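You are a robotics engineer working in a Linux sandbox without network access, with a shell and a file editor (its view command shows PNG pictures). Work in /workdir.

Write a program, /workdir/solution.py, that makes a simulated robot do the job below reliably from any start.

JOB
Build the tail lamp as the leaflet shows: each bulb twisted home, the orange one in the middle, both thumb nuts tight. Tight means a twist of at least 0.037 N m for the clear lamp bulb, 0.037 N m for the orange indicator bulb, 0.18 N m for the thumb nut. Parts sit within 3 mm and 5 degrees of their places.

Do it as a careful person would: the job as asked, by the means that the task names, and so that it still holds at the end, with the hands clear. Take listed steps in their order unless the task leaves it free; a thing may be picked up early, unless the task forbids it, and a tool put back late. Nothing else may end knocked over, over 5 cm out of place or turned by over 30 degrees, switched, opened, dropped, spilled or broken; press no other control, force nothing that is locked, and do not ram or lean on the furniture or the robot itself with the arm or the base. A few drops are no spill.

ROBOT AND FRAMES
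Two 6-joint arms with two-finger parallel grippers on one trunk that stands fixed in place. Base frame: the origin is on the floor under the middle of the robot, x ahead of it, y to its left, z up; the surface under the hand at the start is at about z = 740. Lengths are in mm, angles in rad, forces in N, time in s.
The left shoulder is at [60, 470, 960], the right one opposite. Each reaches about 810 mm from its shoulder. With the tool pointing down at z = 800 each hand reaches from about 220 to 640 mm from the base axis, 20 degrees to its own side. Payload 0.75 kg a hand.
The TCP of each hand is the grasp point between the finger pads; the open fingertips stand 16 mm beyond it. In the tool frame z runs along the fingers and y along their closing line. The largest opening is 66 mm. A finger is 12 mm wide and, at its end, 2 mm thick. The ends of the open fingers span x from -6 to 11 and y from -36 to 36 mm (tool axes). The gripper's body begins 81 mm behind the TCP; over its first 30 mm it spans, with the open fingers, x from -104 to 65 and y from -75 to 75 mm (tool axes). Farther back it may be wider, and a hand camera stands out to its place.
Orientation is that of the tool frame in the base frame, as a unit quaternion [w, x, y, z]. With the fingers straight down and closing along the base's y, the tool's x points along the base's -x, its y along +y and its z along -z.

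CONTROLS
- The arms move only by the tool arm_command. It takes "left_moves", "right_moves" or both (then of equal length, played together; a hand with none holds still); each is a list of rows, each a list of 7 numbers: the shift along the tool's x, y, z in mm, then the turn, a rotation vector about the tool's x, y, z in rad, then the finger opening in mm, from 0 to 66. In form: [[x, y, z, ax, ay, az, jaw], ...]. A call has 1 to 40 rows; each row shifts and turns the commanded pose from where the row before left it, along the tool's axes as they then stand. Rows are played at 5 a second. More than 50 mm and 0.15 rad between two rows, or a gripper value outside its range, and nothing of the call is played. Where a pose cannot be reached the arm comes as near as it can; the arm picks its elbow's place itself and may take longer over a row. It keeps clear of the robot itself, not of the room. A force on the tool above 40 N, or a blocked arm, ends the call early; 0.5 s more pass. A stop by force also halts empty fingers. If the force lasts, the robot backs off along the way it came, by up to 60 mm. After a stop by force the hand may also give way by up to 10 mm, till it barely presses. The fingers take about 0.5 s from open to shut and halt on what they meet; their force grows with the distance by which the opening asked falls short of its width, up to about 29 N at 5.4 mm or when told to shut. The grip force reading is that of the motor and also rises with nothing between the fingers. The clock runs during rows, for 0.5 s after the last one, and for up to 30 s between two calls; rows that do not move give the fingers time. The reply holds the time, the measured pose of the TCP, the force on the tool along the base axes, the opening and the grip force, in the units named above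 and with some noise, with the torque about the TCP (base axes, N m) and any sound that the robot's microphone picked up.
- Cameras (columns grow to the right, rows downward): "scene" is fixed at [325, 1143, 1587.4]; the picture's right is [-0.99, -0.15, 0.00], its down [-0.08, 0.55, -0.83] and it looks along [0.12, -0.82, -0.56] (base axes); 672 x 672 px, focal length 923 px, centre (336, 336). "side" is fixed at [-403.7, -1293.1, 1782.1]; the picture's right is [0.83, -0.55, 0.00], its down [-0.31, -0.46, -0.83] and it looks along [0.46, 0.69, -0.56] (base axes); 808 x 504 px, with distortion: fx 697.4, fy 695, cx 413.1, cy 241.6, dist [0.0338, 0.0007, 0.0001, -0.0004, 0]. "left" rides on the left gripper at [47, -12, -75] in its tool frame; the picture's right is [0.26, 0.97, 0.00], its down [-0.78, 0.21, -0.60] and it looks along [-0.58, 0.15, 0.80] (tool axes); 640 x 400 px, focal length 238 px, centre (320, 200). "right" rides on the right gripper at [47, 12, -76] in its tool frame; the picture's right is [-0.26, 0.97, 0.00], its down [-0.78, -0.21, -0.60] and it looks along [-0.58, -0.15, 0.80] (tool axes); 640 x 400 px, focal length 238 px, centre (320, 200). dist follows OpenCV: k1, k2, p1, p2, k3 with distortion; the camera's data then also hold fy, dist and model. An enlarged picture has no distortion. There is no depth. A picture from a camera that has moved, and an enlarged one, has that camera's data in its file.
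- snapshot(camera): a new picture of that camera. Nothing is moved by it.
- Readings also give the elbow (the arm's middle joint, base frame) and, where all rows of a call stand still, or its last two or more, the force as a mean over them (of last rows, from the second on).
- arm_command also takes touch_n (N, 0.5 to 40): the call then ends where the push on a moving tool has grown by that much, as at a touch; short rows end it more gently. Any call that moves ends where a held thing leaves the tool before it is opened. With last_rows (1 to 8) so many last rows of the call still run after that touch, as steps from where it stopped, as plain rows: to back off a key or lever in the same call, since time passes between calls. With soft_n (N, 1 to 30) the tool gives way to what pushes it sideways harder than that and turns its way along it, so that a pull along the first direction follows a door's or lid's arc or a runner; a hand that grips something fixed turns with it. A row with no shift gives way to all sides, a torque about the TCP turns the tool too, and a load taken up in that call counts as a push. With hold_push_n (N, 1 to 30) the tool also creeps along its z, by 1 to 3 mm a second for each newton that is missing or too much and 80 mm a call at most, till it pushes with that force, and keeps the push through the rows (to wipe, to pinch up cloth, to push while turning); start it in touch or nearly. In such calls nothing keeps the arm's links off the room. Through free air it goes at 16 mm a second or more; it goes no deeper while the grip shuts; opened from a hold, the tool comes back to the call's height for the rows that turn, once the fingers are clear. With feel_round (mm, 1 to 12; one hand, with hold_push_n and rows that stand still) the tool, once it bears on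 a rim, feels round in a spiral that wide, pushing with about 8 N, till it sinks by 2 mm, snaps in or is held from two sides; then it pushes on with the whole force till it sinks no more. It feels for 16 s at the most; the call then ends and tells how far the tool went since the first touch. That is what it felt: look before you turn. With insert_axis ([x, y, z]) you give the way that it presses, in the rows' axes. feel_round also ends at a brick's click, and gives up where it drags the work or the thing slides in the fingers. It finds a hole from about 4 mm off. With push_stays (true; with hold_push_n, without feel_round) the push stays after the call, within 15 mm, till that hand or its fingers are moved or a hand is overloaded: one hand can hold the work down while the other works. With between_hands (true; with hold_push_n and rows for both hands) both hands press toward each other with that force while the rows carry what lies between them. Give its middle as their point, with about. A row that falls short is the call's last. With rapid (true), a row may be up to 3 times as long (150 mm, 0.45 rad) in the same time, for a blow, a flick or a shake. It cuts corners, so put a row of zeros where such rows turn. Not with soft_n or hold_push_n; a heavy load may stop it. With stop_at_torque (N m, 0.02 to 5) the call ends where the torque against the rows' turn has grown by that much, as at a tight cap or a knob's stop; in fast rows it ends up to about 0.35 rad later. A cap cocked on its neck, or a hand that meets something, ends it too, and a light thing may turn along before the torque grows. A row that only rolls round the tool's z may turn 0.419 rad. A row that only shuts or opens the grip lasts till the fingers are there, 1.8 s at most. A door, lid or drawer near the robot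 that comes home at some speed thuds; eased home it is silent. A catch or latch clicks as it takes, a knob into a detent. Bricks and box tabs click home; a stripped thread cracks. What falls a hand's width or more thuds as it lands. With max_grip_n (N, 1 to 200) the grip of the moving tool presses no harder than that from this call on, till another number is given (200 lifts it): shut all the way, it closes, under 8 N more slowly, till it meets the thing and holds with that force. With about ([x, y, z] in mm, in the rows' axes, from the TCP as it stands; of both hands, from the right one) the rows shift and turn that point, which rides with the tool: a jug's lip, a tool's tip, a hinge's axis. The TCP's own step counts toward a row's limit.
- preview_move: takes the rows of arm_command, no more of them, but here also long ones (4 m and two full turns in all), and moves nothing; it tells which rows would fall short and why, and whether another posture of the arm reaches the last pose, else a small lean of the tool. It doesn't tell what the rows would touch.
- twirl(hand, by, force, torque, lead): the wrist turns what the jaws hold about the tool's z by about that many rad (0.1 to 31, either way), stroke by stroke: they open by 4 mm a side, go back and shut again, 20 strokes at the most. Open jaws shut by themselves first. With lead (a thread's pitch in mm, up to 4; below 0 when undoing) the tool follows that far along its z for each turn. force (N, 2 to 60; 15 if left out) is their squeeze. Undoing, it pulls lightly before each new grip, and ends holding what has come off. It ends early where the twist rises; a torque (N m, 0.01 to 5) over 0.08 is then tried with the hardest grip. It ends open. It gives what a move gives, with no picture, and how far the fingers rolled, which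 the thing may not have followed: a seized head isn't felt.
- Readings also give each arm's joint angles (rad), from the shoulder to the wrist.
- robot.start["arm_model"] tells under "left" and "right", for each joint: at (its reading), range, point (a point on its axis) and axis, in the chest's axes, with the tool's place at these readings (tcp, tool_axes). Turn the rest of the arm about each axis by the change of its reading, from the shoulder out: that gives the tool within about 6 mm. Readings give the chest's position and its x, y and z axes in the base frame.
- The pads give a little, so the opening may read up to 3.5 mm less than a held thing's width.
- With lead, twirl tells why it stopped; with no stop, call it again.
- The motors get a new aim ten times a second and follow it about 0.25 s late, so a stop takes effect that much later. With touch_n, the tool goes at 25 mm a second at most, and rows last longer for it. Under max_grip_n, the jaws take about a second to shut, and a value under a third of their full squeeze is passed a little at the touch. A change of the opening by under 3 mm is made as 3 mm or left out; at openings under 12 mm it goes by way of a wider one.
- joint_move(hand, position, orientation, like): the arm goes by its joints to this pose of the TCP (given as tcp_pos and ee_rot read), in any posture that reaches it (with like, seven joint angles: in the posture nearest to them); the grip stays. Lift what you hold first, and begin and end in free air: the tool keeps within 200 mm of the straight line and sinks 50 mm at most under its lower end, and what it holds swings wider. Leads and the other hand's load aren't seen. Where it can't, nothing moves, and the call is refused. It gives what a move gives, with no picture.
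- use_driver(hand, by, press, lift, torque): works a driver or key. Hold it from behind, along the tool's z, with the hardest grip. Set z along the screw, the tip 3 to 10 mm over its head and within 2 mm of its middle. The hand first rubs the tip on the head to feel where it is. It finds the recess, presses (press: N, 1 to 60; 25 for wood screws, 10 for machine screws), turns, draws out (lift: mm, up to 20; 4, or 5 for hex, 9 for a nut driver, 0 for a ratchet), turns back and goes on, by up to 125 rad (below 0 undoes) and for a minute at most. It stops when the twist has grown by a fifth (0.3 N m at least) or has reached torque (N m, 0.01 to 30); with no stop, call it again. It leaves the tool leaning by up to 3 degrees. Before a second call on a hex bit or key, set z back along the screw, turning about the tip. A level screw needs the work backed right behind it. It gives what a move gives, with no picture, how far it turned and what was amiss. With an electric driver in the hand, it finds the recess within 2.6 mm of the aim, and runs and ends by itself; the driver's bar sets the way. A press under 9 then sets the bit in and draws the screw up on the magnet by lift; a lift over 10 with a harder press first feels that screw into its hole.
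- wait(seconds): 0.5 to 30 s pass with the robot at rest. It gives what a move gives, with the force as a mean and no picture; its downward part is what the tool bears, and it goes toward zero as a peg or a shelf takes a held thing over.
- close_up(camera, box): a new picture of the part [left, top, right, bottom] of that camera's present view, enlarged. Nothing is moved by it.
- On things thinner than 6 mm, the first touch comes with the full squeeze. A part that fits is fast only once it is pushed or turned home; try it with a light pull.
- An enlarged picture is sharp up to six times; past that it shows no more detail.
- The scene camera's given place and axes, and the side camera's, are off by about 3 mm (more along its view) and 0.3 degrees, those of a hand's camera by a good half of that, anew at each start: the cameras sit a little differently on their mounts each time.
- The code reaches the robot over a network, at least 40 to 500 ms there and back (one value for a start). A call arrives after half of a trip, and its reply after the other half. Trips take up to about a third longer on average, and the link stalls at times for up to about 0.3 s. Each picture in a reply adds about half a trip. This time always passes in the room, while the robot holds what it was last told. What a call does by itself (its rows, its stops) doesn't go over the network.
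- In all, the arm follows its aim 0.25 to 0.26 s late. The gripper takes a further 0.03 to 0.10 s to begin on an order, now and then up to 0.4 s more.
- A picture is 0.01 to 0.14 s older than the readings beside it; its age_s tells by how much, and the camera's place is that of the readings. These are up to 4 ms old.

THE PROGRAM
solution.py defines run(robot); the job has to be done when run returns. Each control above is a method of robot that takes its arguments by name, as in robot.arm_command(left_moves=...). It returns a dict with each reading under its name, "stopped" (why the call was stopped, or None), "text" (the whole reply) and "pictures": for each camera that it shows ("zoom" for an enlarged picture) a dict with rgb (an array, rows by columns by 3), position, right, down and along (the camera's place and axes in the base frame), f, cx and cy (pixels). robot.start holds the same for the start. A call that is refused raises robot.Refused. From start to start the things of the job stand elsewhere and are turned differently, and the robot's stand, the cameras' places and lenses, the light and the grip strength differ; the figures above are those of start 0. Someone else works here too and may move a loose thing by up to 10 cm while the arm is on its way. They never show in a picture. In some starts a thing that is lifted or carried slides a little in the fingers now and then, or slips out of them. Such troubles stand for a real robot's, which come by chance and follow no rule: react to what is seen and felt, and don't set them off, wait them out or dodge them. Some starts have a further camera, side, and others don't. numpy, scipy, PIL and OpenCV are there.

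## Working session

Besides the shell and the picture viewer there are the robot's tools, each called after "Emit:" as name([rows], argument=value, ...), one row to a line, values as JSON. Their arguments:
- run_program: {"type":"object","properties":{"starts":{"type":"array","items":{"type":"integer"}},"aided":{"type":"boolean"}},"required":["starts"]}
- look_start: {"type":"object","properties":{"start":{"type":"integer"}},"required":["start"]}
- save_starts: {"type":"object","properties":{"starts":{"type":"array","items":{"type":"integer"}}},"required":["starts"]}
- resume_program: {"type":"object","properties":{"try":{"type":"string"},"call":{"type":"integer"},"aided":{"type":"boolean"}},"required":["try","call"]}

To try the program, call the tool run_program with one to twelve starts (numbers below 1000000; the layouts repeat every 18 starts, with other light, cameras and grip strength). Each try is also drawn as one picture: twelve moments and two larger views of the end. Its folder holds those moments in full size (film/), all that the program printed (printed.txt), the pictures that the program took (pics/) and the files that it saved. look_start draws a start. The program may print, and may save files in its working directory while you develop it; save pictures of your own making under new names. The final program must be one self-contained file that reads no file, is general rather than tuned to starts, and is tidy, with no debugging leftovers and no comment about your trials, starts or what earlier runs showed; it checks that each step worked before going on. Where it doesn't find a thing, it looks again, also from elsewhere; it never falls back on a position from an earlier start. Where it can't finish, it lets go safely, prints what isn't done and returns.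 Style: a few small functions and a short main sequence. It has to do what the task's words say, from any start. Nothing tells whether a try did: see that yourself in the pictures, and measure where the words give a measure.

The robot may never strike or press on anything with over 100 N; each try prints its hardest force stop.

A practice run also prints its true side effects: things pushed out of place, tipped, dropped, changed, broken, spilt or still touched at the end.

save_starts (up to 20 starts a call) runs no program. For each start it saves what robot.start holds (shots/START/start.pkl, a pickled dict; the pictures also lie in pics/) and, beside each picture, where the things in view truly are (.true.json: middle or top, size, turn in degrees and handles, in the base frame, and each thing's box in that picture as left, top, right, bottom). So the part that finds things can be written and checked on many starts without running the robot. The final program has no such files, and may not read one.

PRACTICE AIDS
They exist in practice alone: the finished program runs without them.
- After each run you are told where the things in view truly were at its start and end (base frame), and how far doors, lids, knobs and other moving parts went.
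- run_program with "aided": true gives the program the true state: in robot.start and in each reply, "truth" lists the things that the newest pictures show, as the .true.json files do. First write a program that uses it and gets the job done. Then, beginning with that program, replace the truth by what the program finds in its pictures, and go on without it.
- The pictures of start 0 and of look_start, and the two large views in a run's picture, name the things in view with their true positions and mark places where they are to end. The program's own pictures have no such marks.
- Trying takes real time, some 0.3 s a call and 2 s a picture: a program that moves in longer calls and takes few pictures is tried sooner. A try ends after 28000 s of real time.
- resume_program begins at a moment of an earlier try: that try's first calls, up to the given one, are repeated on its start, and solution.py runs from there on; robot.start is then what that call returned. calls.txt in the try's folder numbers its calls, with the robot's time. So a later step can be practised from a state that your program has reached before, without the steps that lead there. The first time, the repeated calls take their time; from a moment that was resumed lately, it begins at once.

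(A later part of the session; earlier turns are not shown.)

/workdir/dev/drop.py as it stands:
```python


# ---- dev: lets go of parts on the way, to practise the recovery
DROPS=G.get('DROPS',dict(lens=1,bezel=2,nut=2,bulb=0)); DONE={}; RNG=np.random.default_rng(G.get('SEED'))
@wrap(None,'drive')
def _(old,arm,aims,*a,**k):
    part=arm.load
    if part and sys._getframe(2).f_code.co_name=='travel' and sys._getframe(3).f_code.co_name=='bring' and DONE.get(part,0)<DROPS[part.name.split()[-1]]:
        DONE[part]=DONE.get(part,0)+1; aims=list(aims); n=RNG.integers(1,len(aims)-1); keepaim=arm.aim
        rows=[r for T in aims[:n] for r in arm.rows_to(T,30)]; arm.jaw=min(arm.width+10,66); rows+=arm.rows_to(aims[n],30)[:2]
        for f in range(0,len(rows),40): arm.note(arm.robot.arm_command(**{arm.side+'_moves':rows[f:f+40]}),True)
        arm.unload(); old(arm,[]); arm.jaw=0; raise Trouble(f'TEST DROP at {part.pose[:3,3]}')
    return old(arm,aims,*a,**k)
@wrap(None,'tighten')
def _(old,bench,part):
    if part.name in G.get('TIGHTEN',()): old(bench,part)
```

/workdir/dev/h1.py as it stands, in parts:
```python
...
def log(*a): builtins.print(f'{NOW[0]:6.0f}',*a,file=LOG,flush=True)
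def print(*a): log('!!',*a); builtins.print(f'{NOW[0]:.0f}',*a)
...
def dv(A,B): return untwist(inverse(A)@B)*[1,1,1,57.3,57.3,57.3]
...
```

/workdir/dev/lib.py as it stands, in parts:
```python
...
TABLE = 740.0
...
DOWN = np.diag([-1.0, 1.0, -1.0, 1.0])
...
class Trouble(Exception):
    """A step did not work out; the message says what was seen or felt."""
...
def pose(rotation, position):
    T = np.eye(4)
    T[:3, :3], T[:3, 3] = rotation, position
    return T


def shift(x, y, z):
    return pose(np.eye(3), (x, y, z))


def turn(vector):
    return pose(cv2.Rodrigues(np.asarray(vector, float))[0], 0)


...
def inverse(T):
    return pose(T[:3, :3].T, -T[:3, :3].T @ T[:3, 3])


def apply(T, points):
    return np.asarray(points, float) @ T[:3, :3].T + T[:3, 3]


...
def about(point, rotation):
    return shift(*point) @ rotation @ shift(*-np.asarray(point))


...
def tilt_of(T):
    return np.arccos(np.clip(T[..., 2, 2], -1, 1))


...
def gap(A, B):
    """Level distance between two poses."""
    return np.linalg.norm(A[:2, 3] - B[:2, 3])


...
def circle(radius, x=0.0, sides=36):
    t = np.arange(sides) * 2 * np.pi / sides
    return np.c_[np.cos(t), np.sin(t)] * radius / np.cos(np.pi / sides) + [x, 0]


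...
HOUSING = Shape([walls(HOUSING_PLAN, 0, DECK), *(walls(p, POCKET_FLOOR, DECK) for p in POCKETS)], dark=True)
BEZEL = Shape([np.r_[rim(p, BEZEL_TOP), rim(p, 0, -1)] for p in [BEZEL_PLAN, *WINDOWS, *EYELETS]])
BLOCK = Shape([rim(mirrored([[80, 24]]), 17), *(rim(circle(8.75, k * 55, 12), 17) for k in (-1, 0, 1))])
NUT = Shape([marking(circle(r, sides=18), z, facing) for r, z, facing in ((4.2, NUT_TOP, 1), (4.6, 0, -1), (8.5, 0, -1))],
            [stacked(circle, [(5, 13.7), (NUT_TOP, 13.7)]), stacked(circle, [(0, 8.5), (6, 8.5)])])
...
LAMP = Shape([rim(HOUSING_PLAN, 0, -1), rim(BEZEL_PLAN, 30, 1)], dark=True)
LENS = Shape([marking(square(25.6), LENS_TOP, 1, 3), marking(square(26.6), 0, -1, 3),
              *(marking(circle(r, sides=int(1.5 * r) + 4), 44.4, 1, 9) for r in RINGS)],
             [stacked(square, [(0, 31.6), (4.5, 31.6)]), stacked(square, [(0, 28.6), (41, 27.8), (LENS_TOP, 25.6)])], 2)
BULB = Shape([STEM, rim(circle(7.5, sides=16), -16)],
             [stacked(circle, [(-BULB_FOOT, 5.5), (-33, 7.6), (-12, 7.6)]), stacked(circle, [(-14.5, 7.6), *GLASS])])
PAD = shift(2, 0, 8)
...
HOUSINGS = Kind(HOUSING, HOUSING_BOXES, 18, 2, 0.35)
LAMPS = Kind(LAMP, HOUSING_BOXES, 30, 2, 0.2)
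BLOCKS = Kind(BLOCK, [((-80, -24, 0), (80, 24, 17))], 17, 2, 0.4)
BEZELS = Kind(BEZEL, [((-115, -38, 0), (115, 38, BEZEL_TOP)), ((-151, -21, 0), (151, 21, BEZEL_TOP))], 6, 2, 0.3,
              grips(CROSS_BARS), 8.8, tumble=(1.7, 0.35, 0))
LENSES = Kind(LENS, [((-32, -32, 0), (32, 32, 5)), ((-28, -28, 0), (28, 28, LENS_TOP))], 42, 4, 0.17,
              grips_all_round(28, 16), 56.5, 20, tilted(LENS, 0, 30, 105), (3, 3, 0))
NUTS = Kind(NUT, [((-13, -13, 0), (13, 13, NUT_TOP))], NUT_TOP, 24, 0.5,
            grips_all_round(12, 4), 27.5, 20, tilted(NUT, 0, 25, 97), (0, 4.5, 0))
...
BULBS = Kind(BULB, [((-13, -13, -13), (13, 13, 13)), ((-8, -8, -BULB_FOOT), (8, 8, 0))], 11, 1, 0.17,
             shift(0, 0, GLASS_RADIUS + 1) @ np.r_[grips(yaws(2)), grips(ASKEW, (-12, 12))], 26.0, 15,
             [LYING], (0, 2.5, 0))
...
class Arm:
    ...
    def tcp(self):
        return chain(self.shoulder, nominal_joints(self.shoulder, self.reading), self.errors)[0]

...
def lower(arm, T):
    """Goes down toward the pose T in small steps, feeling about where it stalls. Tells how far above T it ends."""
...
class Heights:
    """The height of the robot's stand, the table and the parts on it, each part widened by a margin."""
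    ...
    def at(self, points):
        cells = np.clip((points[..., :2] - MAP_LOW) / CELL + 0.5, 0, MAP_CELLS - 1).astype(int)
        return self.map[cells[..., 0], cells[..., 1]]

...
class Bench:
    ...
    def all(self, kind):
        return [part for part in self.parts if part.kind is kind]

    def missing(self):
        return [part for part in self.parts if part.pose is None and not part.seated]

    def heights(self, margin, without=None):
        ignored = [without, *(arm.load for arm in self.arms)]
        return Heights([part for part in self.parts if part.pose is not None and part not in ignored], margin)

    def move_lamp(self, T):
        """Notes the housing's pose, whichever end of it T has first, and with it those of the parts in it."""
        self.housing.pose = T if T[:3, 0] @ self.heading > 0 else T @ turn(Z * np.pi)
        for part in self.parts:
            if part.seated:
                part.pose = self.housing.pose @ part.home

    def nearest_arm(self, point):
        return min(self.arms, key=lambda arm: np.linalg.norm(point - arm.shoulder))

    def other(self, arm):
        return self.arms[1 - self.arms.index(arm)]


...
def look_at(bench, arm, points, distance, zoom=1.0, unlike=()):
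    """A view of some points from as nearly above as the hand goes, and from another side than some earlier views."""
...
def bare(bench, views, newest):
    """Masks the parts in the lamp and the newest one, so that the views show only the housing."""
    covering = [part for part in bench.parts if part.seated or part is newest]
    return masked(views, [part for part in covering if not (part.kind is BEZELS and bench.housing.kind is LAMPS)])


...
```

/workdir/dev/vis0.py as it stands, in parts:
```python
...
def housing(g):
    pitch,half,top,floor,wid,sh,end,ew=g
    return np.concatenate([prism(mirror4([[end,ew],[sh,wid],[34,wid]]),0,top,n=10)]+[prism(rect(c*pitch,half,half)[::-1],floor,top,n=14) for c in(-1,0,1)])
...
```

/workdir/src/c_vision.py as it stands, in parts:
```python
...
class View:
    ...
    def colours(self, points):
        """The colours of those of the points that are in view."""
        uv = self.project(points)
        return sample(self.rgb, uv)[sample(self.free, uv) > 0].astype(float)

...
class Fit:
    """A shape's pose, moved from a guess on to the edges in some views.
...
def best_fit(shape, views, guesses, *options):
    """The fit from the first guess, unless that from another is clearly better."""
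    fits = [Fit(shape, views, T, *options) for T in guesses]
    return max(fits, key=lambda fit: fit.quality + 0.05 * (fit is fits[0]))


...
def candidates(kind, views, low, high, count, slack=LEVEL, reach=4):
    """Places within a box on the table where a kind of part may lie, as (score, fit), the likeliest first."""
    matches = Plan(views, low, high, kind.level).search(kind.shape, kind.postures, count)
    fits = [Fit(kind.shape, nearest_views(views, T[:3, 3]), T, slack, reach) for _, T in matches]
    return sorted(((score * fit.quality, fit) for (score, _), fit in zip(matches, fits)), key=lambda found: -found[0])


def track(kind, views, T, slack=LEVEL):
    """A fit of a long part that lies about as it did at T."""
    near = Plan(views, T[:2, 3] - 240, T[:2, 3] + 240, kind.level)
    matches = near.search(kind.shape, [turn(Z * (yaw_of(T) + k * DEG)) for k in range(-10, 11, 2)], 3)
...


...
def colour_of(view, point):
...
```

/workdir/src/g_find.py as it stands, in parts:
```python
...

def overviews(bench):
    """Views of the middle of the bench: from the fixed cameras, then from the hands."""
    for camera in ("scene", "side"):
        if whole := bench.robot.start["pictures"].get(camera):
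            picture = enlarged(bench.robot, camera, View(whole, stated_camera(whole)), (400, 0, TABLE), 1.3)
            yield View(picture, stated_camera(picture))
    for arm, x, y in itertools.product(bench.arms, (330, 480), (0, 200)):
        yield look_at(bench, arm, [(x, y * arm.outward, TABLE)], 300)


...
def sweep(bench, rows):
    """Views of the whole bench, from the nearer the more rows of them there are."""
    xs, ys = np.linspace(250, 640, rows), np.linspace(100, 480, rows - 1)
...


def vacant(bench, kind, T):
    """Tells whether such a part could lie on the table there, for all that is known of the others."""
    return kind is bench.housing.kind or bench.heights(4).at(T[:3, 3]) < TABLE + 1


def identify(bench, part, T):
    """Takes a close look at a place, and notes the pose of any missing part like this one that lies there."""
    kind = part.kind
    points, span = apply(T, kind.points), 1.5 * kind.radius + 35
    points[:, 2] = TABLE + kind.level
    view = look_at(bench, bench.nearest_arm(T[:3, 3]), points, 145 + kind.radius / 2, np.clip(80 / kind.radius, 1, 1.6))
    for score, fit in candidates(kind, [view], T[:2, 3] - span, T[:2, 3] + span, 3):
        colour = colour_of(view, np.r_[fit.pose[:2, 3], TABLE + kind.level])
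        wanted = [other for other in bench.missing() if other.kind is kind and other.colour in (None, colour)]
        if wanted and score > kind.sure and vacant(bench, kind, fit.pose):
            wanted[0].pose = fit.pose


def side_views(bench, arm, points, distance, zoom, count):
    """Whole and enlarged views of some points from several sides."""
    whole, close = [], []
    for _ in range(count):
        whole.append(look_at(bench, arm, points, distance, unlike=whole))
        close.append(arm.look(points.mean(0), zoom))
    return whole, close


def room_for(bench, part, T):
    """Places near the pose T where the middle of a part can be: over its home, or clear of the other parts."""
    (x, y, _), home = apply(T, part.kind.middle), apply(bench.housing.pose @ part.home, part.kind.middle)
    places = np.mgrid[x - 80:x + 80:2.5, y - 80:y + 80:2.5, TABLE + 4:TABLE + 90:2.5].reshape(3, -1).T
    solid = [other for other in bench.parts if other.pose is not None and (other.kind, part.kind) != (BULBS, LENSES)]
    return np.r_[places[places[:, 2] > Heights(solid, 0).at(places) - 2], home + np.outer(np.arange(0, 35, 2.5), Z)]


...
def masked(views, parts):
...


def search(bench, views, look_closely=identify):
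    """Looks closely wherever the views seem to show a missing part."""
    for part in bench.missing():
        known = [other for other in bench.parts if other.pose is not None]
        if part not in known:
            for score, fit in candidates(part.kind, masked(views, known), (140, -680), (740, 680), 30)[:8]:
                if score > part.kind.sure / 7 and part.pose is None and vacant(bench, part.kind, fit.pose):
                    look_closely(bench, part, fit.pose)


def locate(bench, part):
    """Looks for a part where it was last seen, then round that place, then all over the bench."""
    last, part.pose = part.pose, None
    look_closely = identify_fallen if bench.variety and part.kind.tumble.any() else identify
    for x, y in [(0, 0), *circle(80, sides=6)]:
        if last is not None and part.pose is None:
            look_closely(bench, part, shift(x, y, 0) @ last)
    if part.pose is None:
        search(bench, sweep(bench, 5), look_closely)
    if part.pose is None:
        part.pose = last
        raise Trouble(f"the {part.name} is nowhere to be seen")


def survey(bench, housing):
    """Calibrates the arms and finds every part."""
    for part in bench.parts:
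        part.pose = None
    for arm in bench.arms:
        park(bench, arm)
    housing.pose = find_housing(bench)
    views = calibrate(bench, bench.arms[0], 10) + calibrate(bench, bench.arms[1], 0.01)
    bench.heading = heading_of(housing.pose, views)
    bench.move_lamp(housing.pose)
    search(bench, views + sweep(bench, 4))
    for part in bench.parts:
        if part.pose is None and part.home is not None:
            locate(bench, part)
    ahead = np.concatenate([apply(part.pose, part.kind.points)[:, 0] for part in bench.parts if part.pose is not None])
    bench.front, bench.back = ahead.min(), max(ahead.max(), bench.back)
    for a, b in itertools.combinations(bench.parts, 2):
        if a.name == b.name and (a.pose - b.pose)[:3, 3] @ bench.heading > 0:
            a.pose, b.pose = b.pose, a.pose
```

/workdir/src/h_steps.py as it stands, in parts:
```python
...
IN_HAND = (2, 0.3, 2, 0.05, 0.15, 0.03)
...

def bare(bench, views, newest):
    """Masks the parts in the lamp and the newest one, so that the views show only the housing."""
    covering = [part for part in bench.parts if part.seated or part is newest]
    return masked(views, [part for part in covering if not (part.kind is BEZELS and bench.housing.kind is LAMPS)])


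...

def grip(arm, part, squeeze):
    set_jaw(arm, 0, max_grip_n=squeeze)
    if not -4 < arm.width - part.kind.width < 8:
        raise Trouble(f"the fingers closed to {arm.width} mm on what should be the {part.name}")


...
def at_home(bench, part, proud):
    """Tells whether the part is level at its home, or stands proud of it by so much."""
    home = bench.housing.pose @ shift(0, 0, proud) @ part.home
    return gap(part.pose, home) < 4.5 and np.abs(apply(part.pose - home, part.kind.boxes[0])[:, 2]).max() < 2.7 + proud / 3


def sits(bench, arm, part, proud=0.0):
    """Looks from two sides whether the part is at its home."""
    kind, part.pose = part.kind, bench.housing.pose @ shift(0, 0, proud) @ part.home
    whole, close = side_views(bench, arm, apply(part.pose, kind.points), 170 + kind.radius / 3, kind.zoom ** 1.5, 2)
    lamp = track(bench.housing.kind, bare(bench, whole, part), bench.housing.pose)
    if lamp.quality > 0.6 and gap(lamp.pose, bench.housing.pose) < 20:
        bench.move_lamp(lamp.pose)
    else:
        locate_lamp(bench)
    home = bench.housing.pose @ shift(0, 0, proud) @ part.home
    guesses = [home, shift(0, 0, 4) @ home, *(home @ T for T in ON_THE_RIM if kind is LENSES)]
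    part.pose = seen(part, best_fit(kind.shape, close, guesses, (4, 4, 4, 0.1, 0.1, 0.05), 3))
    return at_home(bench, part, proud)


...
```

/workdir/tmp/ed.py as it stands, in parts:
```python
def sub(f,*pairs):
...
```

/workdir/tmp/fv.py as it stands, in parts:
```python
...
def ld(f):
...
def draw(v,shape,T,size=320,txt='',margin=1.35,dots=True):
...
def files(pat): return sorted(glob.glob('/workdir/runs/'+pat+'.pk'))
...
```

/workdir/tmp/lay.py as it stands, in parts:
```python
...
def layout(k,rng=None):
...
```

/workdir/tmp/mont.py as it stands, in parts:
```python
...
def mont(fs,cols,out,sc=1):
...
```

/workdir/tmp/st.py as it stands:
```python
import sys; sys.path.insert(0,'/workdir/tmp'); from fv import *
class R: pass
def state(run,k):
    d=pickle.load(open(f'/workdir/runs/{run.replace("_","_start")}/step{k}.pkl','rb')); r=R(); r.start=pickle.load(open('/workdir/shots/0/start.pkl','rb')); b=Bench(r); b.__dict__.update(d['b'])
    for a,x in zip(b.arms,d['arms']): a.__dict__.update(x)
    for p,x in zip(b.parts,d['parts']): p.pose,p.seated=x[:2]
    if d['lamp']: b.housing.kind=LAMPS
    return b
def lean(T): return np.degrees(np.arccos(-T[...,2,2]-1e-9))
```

```bash
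cd /workdir && cat > tmp/q8.py <<'E'
from fv import *
import collections
K=dict(LENS=LENSES,NUT=NUTS,BULB=BULBS,BEZEL=BEZELS,BLOCK=BLOCKS,HOUSING=HOUSINGS,LAMP=LAMPS)
R=collections.defaultdict(list)
for f in files('04[035]_*/*cand*'):
    d=ld(f); kind=K[d.shape]
    ts=[t for t in d.truth or [] if t['name'].split()[-1]==d.shape.lower().replace('lamp','housing')]
    ok=any(np.linalg.norm(t['centre'][:2]-d.pose[:2,3])<25 for t in ts)
    P=apply(d.pose,kind.middle+(kind.points-kind.middle)*(1+16/kind.size)); P[:,2]=TABLE+4
    c=apply(d.pose,kind.middle)
    C=d.views[0].colours(np.c_[circle(kind.radius+6)+c[:2],np.full(36,TABLE+kind.level)])
    m=np.median(C,0); plain=np.mean(np.abs(np.log((C+10)/(m+10))).max(1)<.3)
    R[d.shape,ok].append((plain,d.pose[0,3]))
for k,v in sorted(R.items()):
    v=np.array(v); a=v[np.argsort(v[:,0])]*(100,1)
    print(k,len(v),a[:12,0].round() if k[1] else ' '.join(f'{p:.0f}@{x:.0f}' for p,x in a[::-1]))
E
cd tmp; python3 q8.py; grep "cand HOUS" ../runs/04[35]_*/log.txt | awk '{for(i=1;i<=NF;i++) if($i~/\/0/ && i>3){split($i,a,"/"); if(a[1]<0.4) print $1,$2,$i,$NF; break}}' | sed 's/..\/runs\///;s/\/log.txt//' | paste - - - | head
```

```text
('BEZEL', False) 13 93@406 92@418 88@747 88@748 77@748 76@406 73@406 73@234 65@748 65@747 58@234 57@748 53@747
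('BEZEL', True) 62 [50. 53. 62. 62. 64. 67. 67. 69. 71. 71. 71. 71.]
('BLOCK', True) 22 [80. 84. 85. 89. 89. 90. 90. 90. 90. 90. 95. 95.]
('BULB', False) 17 86@798 83@705 81@783 78@660 77@690 75@749 72@702 68@680 67@787 67@804 67@790 67@785 65@690 64@802 61@803 58@791 53@698
('BULB', True) 144 [33. 40. 67. 69. 69. 69. 72. 72. 72. 75. 75. 75.]
('HOUSING', False) 2 36@551 36@510
('HOUSING', True) 102 [ 8. 11. 14. 15. 15. 15. 15. 15. 19. 22. 31. 36.]
('LAMP', False) 1 67@209
('LAMP', True) 52 [ 7.  7.  8. 15. 23. 23. 23. 23. 23. 67. 69. 69.]
('LENS', False) 10 100@704 80@707 73@680 71@679 70@689 66@704 66@670 64@250 64@701 62@713
('LENS', True) 118 [53. 62. 65. 76. 78. 78. 79. 79. 80. 83. 85. 86.]
('NUT', False) 44 100@248 100@248 100@247 100@248 100@483 100@248 86@689 86@245 86@367 83@694 82@318 81@187 78@248 77@427 72@188 64@198 56@707 50@246 47@713 44@716 39@727 39@175 31@182 31@239 22@182 17@178 14@190 14@703 10@752 8@706 6@721 6@728 6@712 6@179 6@749 6@731 3@724 3@699 3@726 3@708 0@695 0@379 0@709 0@708
('NUT', True) 88 [67. 67. 69. 69. 72. 72. 75. 75. 75. 78. 86. 86.]
043_start54: 1606 0.32/0.66 #84	043_start54: 1634 0.32/0.65 #85	043_start54: 1902 0.24/0.59 #102
043_start54: 1931 0.11/0.29 #103	043_start54: 1935 0.32/0.61 #104	043_start54: 2017 0.10/0.26 #112
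043_start54: 2044 0.11/0.26 #113	043_start54: 2336 0.25/0.58 #130	043_start54: 2365 0.28/0.60 #131
043_start54: 2633 0.28/0.59 #148	043_start54: 2662 0.31/0.63 #149	043_start54: 2666 0.24/0.57 #150
043_start54: 2681 0.33/0.64 #151	045_start625445: 14 0.33/0.64 #1	045_start875223: 15 0.26/0.50 #1
045_start875223: 1301 0.39/0.64 #80	045_start875223: 1505 0.34/0.61 #83	045_start875223: 1532 0.27/0.58 #84
045_start875223: 1535 0.15/0.32 #85	045_start875223: 1539 0.31/0.59 #86	045_start875223: 1543 0.37/0.61 #87
045_start875223: 1705 0.17/0.37 #89	045_start875223: 1732 0.28/0.58 #90	045_start875223: 1736 0.31/0.59 #91
045_start875223: 1985 0.31/0.59 #102	045_start875223: 2013 0.18/0.40 #103	045_start875223: 2016 0.29/0.59 #104
045_start875223: 2020 0.26/0.61 #105	045_start875223: 2024 0.23/0.53 #106	
```

```bash
cd /workdir/tmp && cat > q9.py <<'E'
from st import *
from lay import layout
print([int(layout(k).back-layout(k).housing.pose[0,3]) for k in range(18)],[int(max(p.pose[0,3] for p in layout(k).parts)-layout(k).housing.pose[0,3]) for k in range(18)])
b=state('045_875223',10); ims=[]
for n in (80,81,82,83,87,88):
    d=ld(f'045_875223:{n}')
    if d.shape!='HOUSING': continue
    f=track(HOUSINGS,bare(b,d.views,None),b.housing.pose); print(n,'cand',dv(b.housing.pose,d.pose),'track',round(f.quality,2),round(f.support),dv(b.housing.pose,f.pose))
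    ims.append(draw(d.views[0],HOUSING,f.pose,420,str(n)))
mont(ims[:3],3,'a.png')
E
python3 q9.py
```

```text
[201, 205, 193, 325, 176, 226, 175, 294, 187, 212, 181, 226, 215, 203, 252, 240, 272, 227] [159, 146, 157, 250, 148, 212, 157, 274, 163, 166, 143, 210, 180, 123, 213, 226, 215, 187]
80 cand [ -1.  -0.   0.  -0.  -0. 180.] track 0.57 78 [-1. -0.  0. -0.  0.  0.]
83 cand [ -0.  -0.   0.  -0.  -0. 180.] track 0.94 97 [ 0. -0.  0.  0.  0. -0.]
87 cand [  0.  -0.   0.   0.  -0. 180.] track 0.94 100 [ 0. -0.  0.  0.  0. -0.]
```

View /workdir/tmp/a.png

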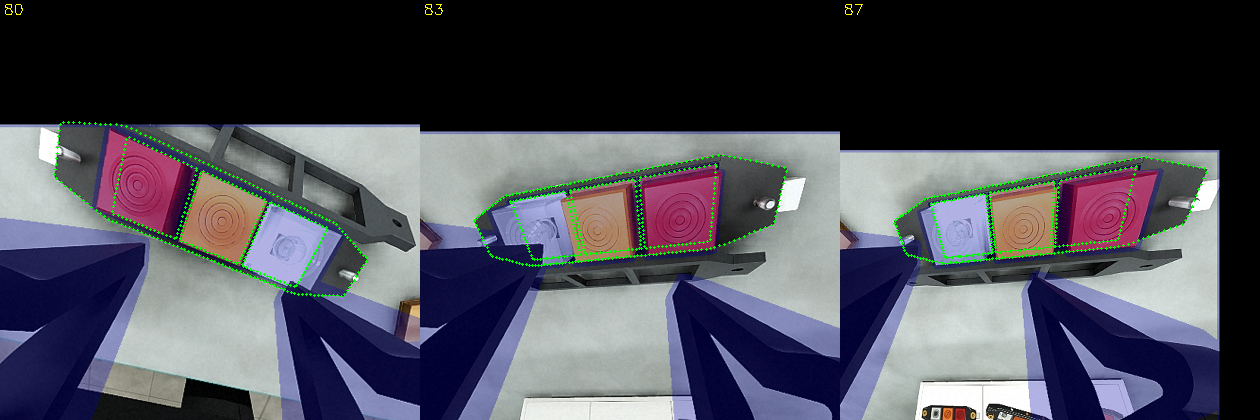

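```bash
cd /workdir && python3 - <<'E'
import sys; sys.path.insert(0,'tmp')
from ed import sub
sub('src/g_find.py',
('def vacant(','def side_views('),'''def vacant(bench, kind, T):
    """Tells whether such a part could lie on the table there, for all that is known of the others."""
    within = np.all((WORK_LOW < T[:2, 3]) & (T[:2, 3] < WORK_HIGH))
    return within and (kind is bench.housing.kind or bench.heights(4).at(T[:3, 3]) < TABLE + 1)


def identify(bench, part, T):
    """Looks closely at a place, and notes the pose of any missing part like this one that shows there from two sides."""
    kind, arm = part.kind, bench.nearest_arm(T[:3, 3])
    distance, zoom, span = 145 + kind.radius / 2, np.clip(80 / kind.radius, 1, 1.6), 1.5 * kind.radius + 35
    view = look_at(bench, arm, apply(T, kind.points) * (1, 1, 0) + Z * (TABLE + kind.level), distance, zoom)
    for score, fit in candidates(kind, [view], T[:2, 3] - span, T[:2, 3] + span, 3):
        colour = colour_of(view, np.r_[fit.pose[:2, 3], TABLE + kind.level])
        wanted = [other for other in bench.missing() if other.kind is kind and other.colour in (None, colour)]
        if wanted and score > kind.sure and vacant(bench, kind, fit.pose) and tilt_of(fit.pose) < tilt_of(kind.rests[0]) + 0.2:
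            second = look_at(bench, arm, apply(fit.pose, kind.points), distance, zoom, [view])
            if Fit(kind.shape, [second], fit.pose, reach=2).quality > 0.4:
                wanted[0].pose = fit.pose


''',
"masked(views, known), (140, -680), (740, 680), 30)","masked(views, known), WORK_LOW - 40, WORK_HIGH + 40, 30)",
"def overviews(","WORK_LOW, WORK_HIGH = np.array([180, -620]), np.array([730, 620])\n\n\ndef overviews(",
"    places = np.mgrid[x - 80:x + 80:2.5, y - 80:y + 80:2.5, TABLE + 4:TABLE + 90:2.5].reshape(3, -1).T\n",
"    places = np.mgrid[x - 80:x + 80:2.5, y - 80:y + 80:2.5, TABLE + 4:TABLE + 90:2.5].reshape(3, -1).T\n",
"""    return np.r_[places[places[:, 2] > Heights(solid, 0).at(places) - 2], home + np.outer(np.arange(0, 35, 2.5), Z)]""",
"""    lowest, highest = Heights(solid, 0).at(places) - 2, Heights(solid, 40).at(places) + min(part.kind.radius + 30, 55)
    return np.r_[places[(lowest < places[:, 2]) & (places[:, 2] < highest)], home + np.outer(np.arange(0, 35, 2.5), Z)]""")
sub('src/g_find.py',"""    lowest, highest = Heights(solid, 0).at(places) - 2, Heights(solid, 40).at(places) + min(part.kind.radius + 30, 55)
    return np.r_[places[(lowest < places[:, 2]) & (places[:, 2] < highest)], home + np.outer(np.arange(0, 35, 2.5), Z)]""","""    return np.r_[places[places[:, 2] > Heights(solid, 0).at(places) - 2], home + np.outer(np.arange(0, 35, 2.5), Z)]""")
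sub('src/h_steps.py',
('def bare(','def grip('),'''def bare(bench, views, newest=None):
    """Masks the parts in the lamp and the newest one, so that the views show only the housing."""
    covering = [part for part in bench.parts if part.seated or part is newest]
    return masked(views, [part for part in covering if not (part.kind is BEZELS and bench.housing.kind is LAMPS)])


def follow_lamp(bench, views, newest=None):
    """Notes the lamp's pose if the views show it near where it was, and tells whether they do."""
    fit = track(bench.housing.kind, bare(bench, views, newest), bench.housing.pose)
    if near := fit.quality > 0.55 and fit.support > 45 and gap(fit.pose, bench.housing.pose) < 20:
        bench.move_lamp(fit.pose)
    return near


def locate_lamp(bench):
    housing, arm = bench.housing, bench.nearest_arm(bench.housing.pose[:3, 3])
    if not follow_lamp(bench, side_views(bench, arm, apply(housing.pose, housing.kind.points), 230, 1, 2)[0]):
        for part in bench.parts:
            if part.seated:
                part.pose = None
        try:
            locate(bench, housing)
        finally:
            bench.move_lamp(housing.pose)


''',
('    lamp = track(bench.housing.kind, bare(bench, whole','    home = bench.housing.pose @ shift(0, 0, proud) @ part.home\n    guesses'),'''    if not follow_lamp(bench, whole, part):
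        locate_lamp(bench)
''')
sub('src/g_find.py',
('def locate(','def survey('),'''def locate(bench, part):
    """Looks for a part where it was last seen, then round that place, then all over the bench."""
    last, part.pose = part.pose, None
    look_closely = identify_fallen if bench.variety and part.kind.tumble.any() else identify
    try:
        for x, y in [(0, 0), *circle(80, sides=6)]:
            if last is not None and part.pose is None:
                look_closely(bench, part, shift(x, y, 0) @ last)
        if part.pose is None:
            search(bench, sweep(bench, 5), look_closely)
        if part.pose is None:
            raise Trouble(f"the {part.name} is nowhere to be seen")
    finally:
        part.pose = last if part.pose is None else part.pose


''')
E
dev/mk.sh runs/045_start875223/step10.pkl dev/h1.py dev/drop.py; grep "== 10\|== 7\|== 11" runs/045_start875223/log.txt
cat > tmp/q10.py <<'E'
from fv import *
import collections
K=dict(LENS=LENSES,NUT=NUTS,BULB=BULBS,BEZEL=BEZELS)
for i in ['045_872997:62','045_872997:98']:
    d=ld(i); tcp=d.opts[0][2]; g=d.guess
    gs=[shift(0,0,-dn)@tcp@shift(a,0,0)@about(PAD[:3,3],turn(Y*s))@inverse(tcp)@g for dn in(0,-5,5,10) for a in (0,-6,6) for s in (0,-.2,.2)]
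    f=best_fit(d.S,d.views,gs,IN_HAND,4,tcp); print(i,d.q,f.quality,dv(tcp@DOWN,f.pose)); f2=best_fit(d.S,d.views,gs,(4,1,4,.15,.15,.1),6,tcp); print(f2.quality,dv(tcp@DOWN,f2.pose))
    globals().setdefault('ims',[]).extend([draw(d.views[0],d.S,f.pose,300),draw(d.views[0],d.S,f2.pose,300)])
mont(ims,4,'a.png')
E
cd tmp; python3 q10.py
```

```text
  1067 == 7 mount red lens (call 530) 223MB
  1260 == 10 mount bezel (call 646) 223MB
045_872997:62 0.3403383901279196 0.43109661013224526 [ 13.9  -0.  -45.8  -0.7 -16.3   0.4]
0.6614629725015705 [ 14.9  -0.1 -52.1   0.7  -5.4   0.9]
045_872997:98 0.3084687691433157 0.6089241741983911 [ -0.1   0.  -48.4   0.8 -12.7   0. ]
0.8558325545059683 [ -5.9  -0.5 -50.1  -0.   -4.9   0. ]
```

View /workdir/tmp/a.png

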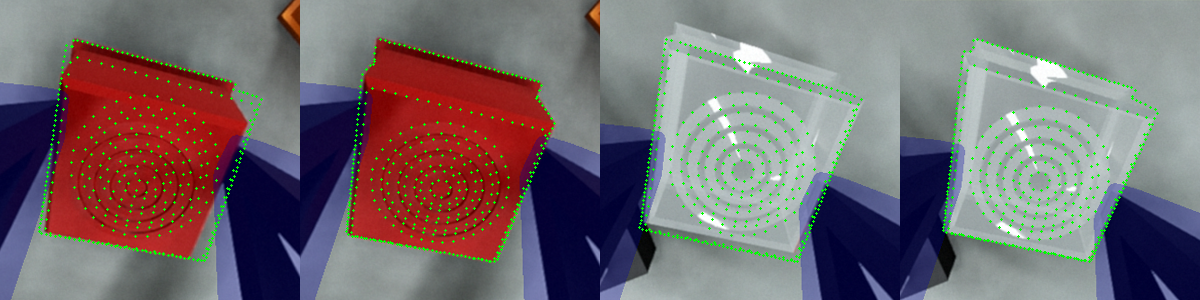

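```bash
cd /workdir && wc -l src/*.py && cat dev/mk.sh
```

```text
   99 src/a_geom.py
  210 src/b_shapes.py
  240 src/c_vision.py
  258 src/d_arm.py
  209 src/e_plan.py
   63 src/f_cal.py
  140 src/g_find.py
  297 src/h_steps.py
   46 src/i_main.py
 1562 total
#!/bin/bash
cd /workdir; cat src/*.py > dev/lib.py; cp dev/lib.py solution.py
for f in "$@"; do
 if [[ $f == *.pkl ]]; then echo "STATE='$(base64 -w0 $f)'" >> solution.py; else cat $f >> solution.py; fi
done
python3 -m py_compile solution.py
```

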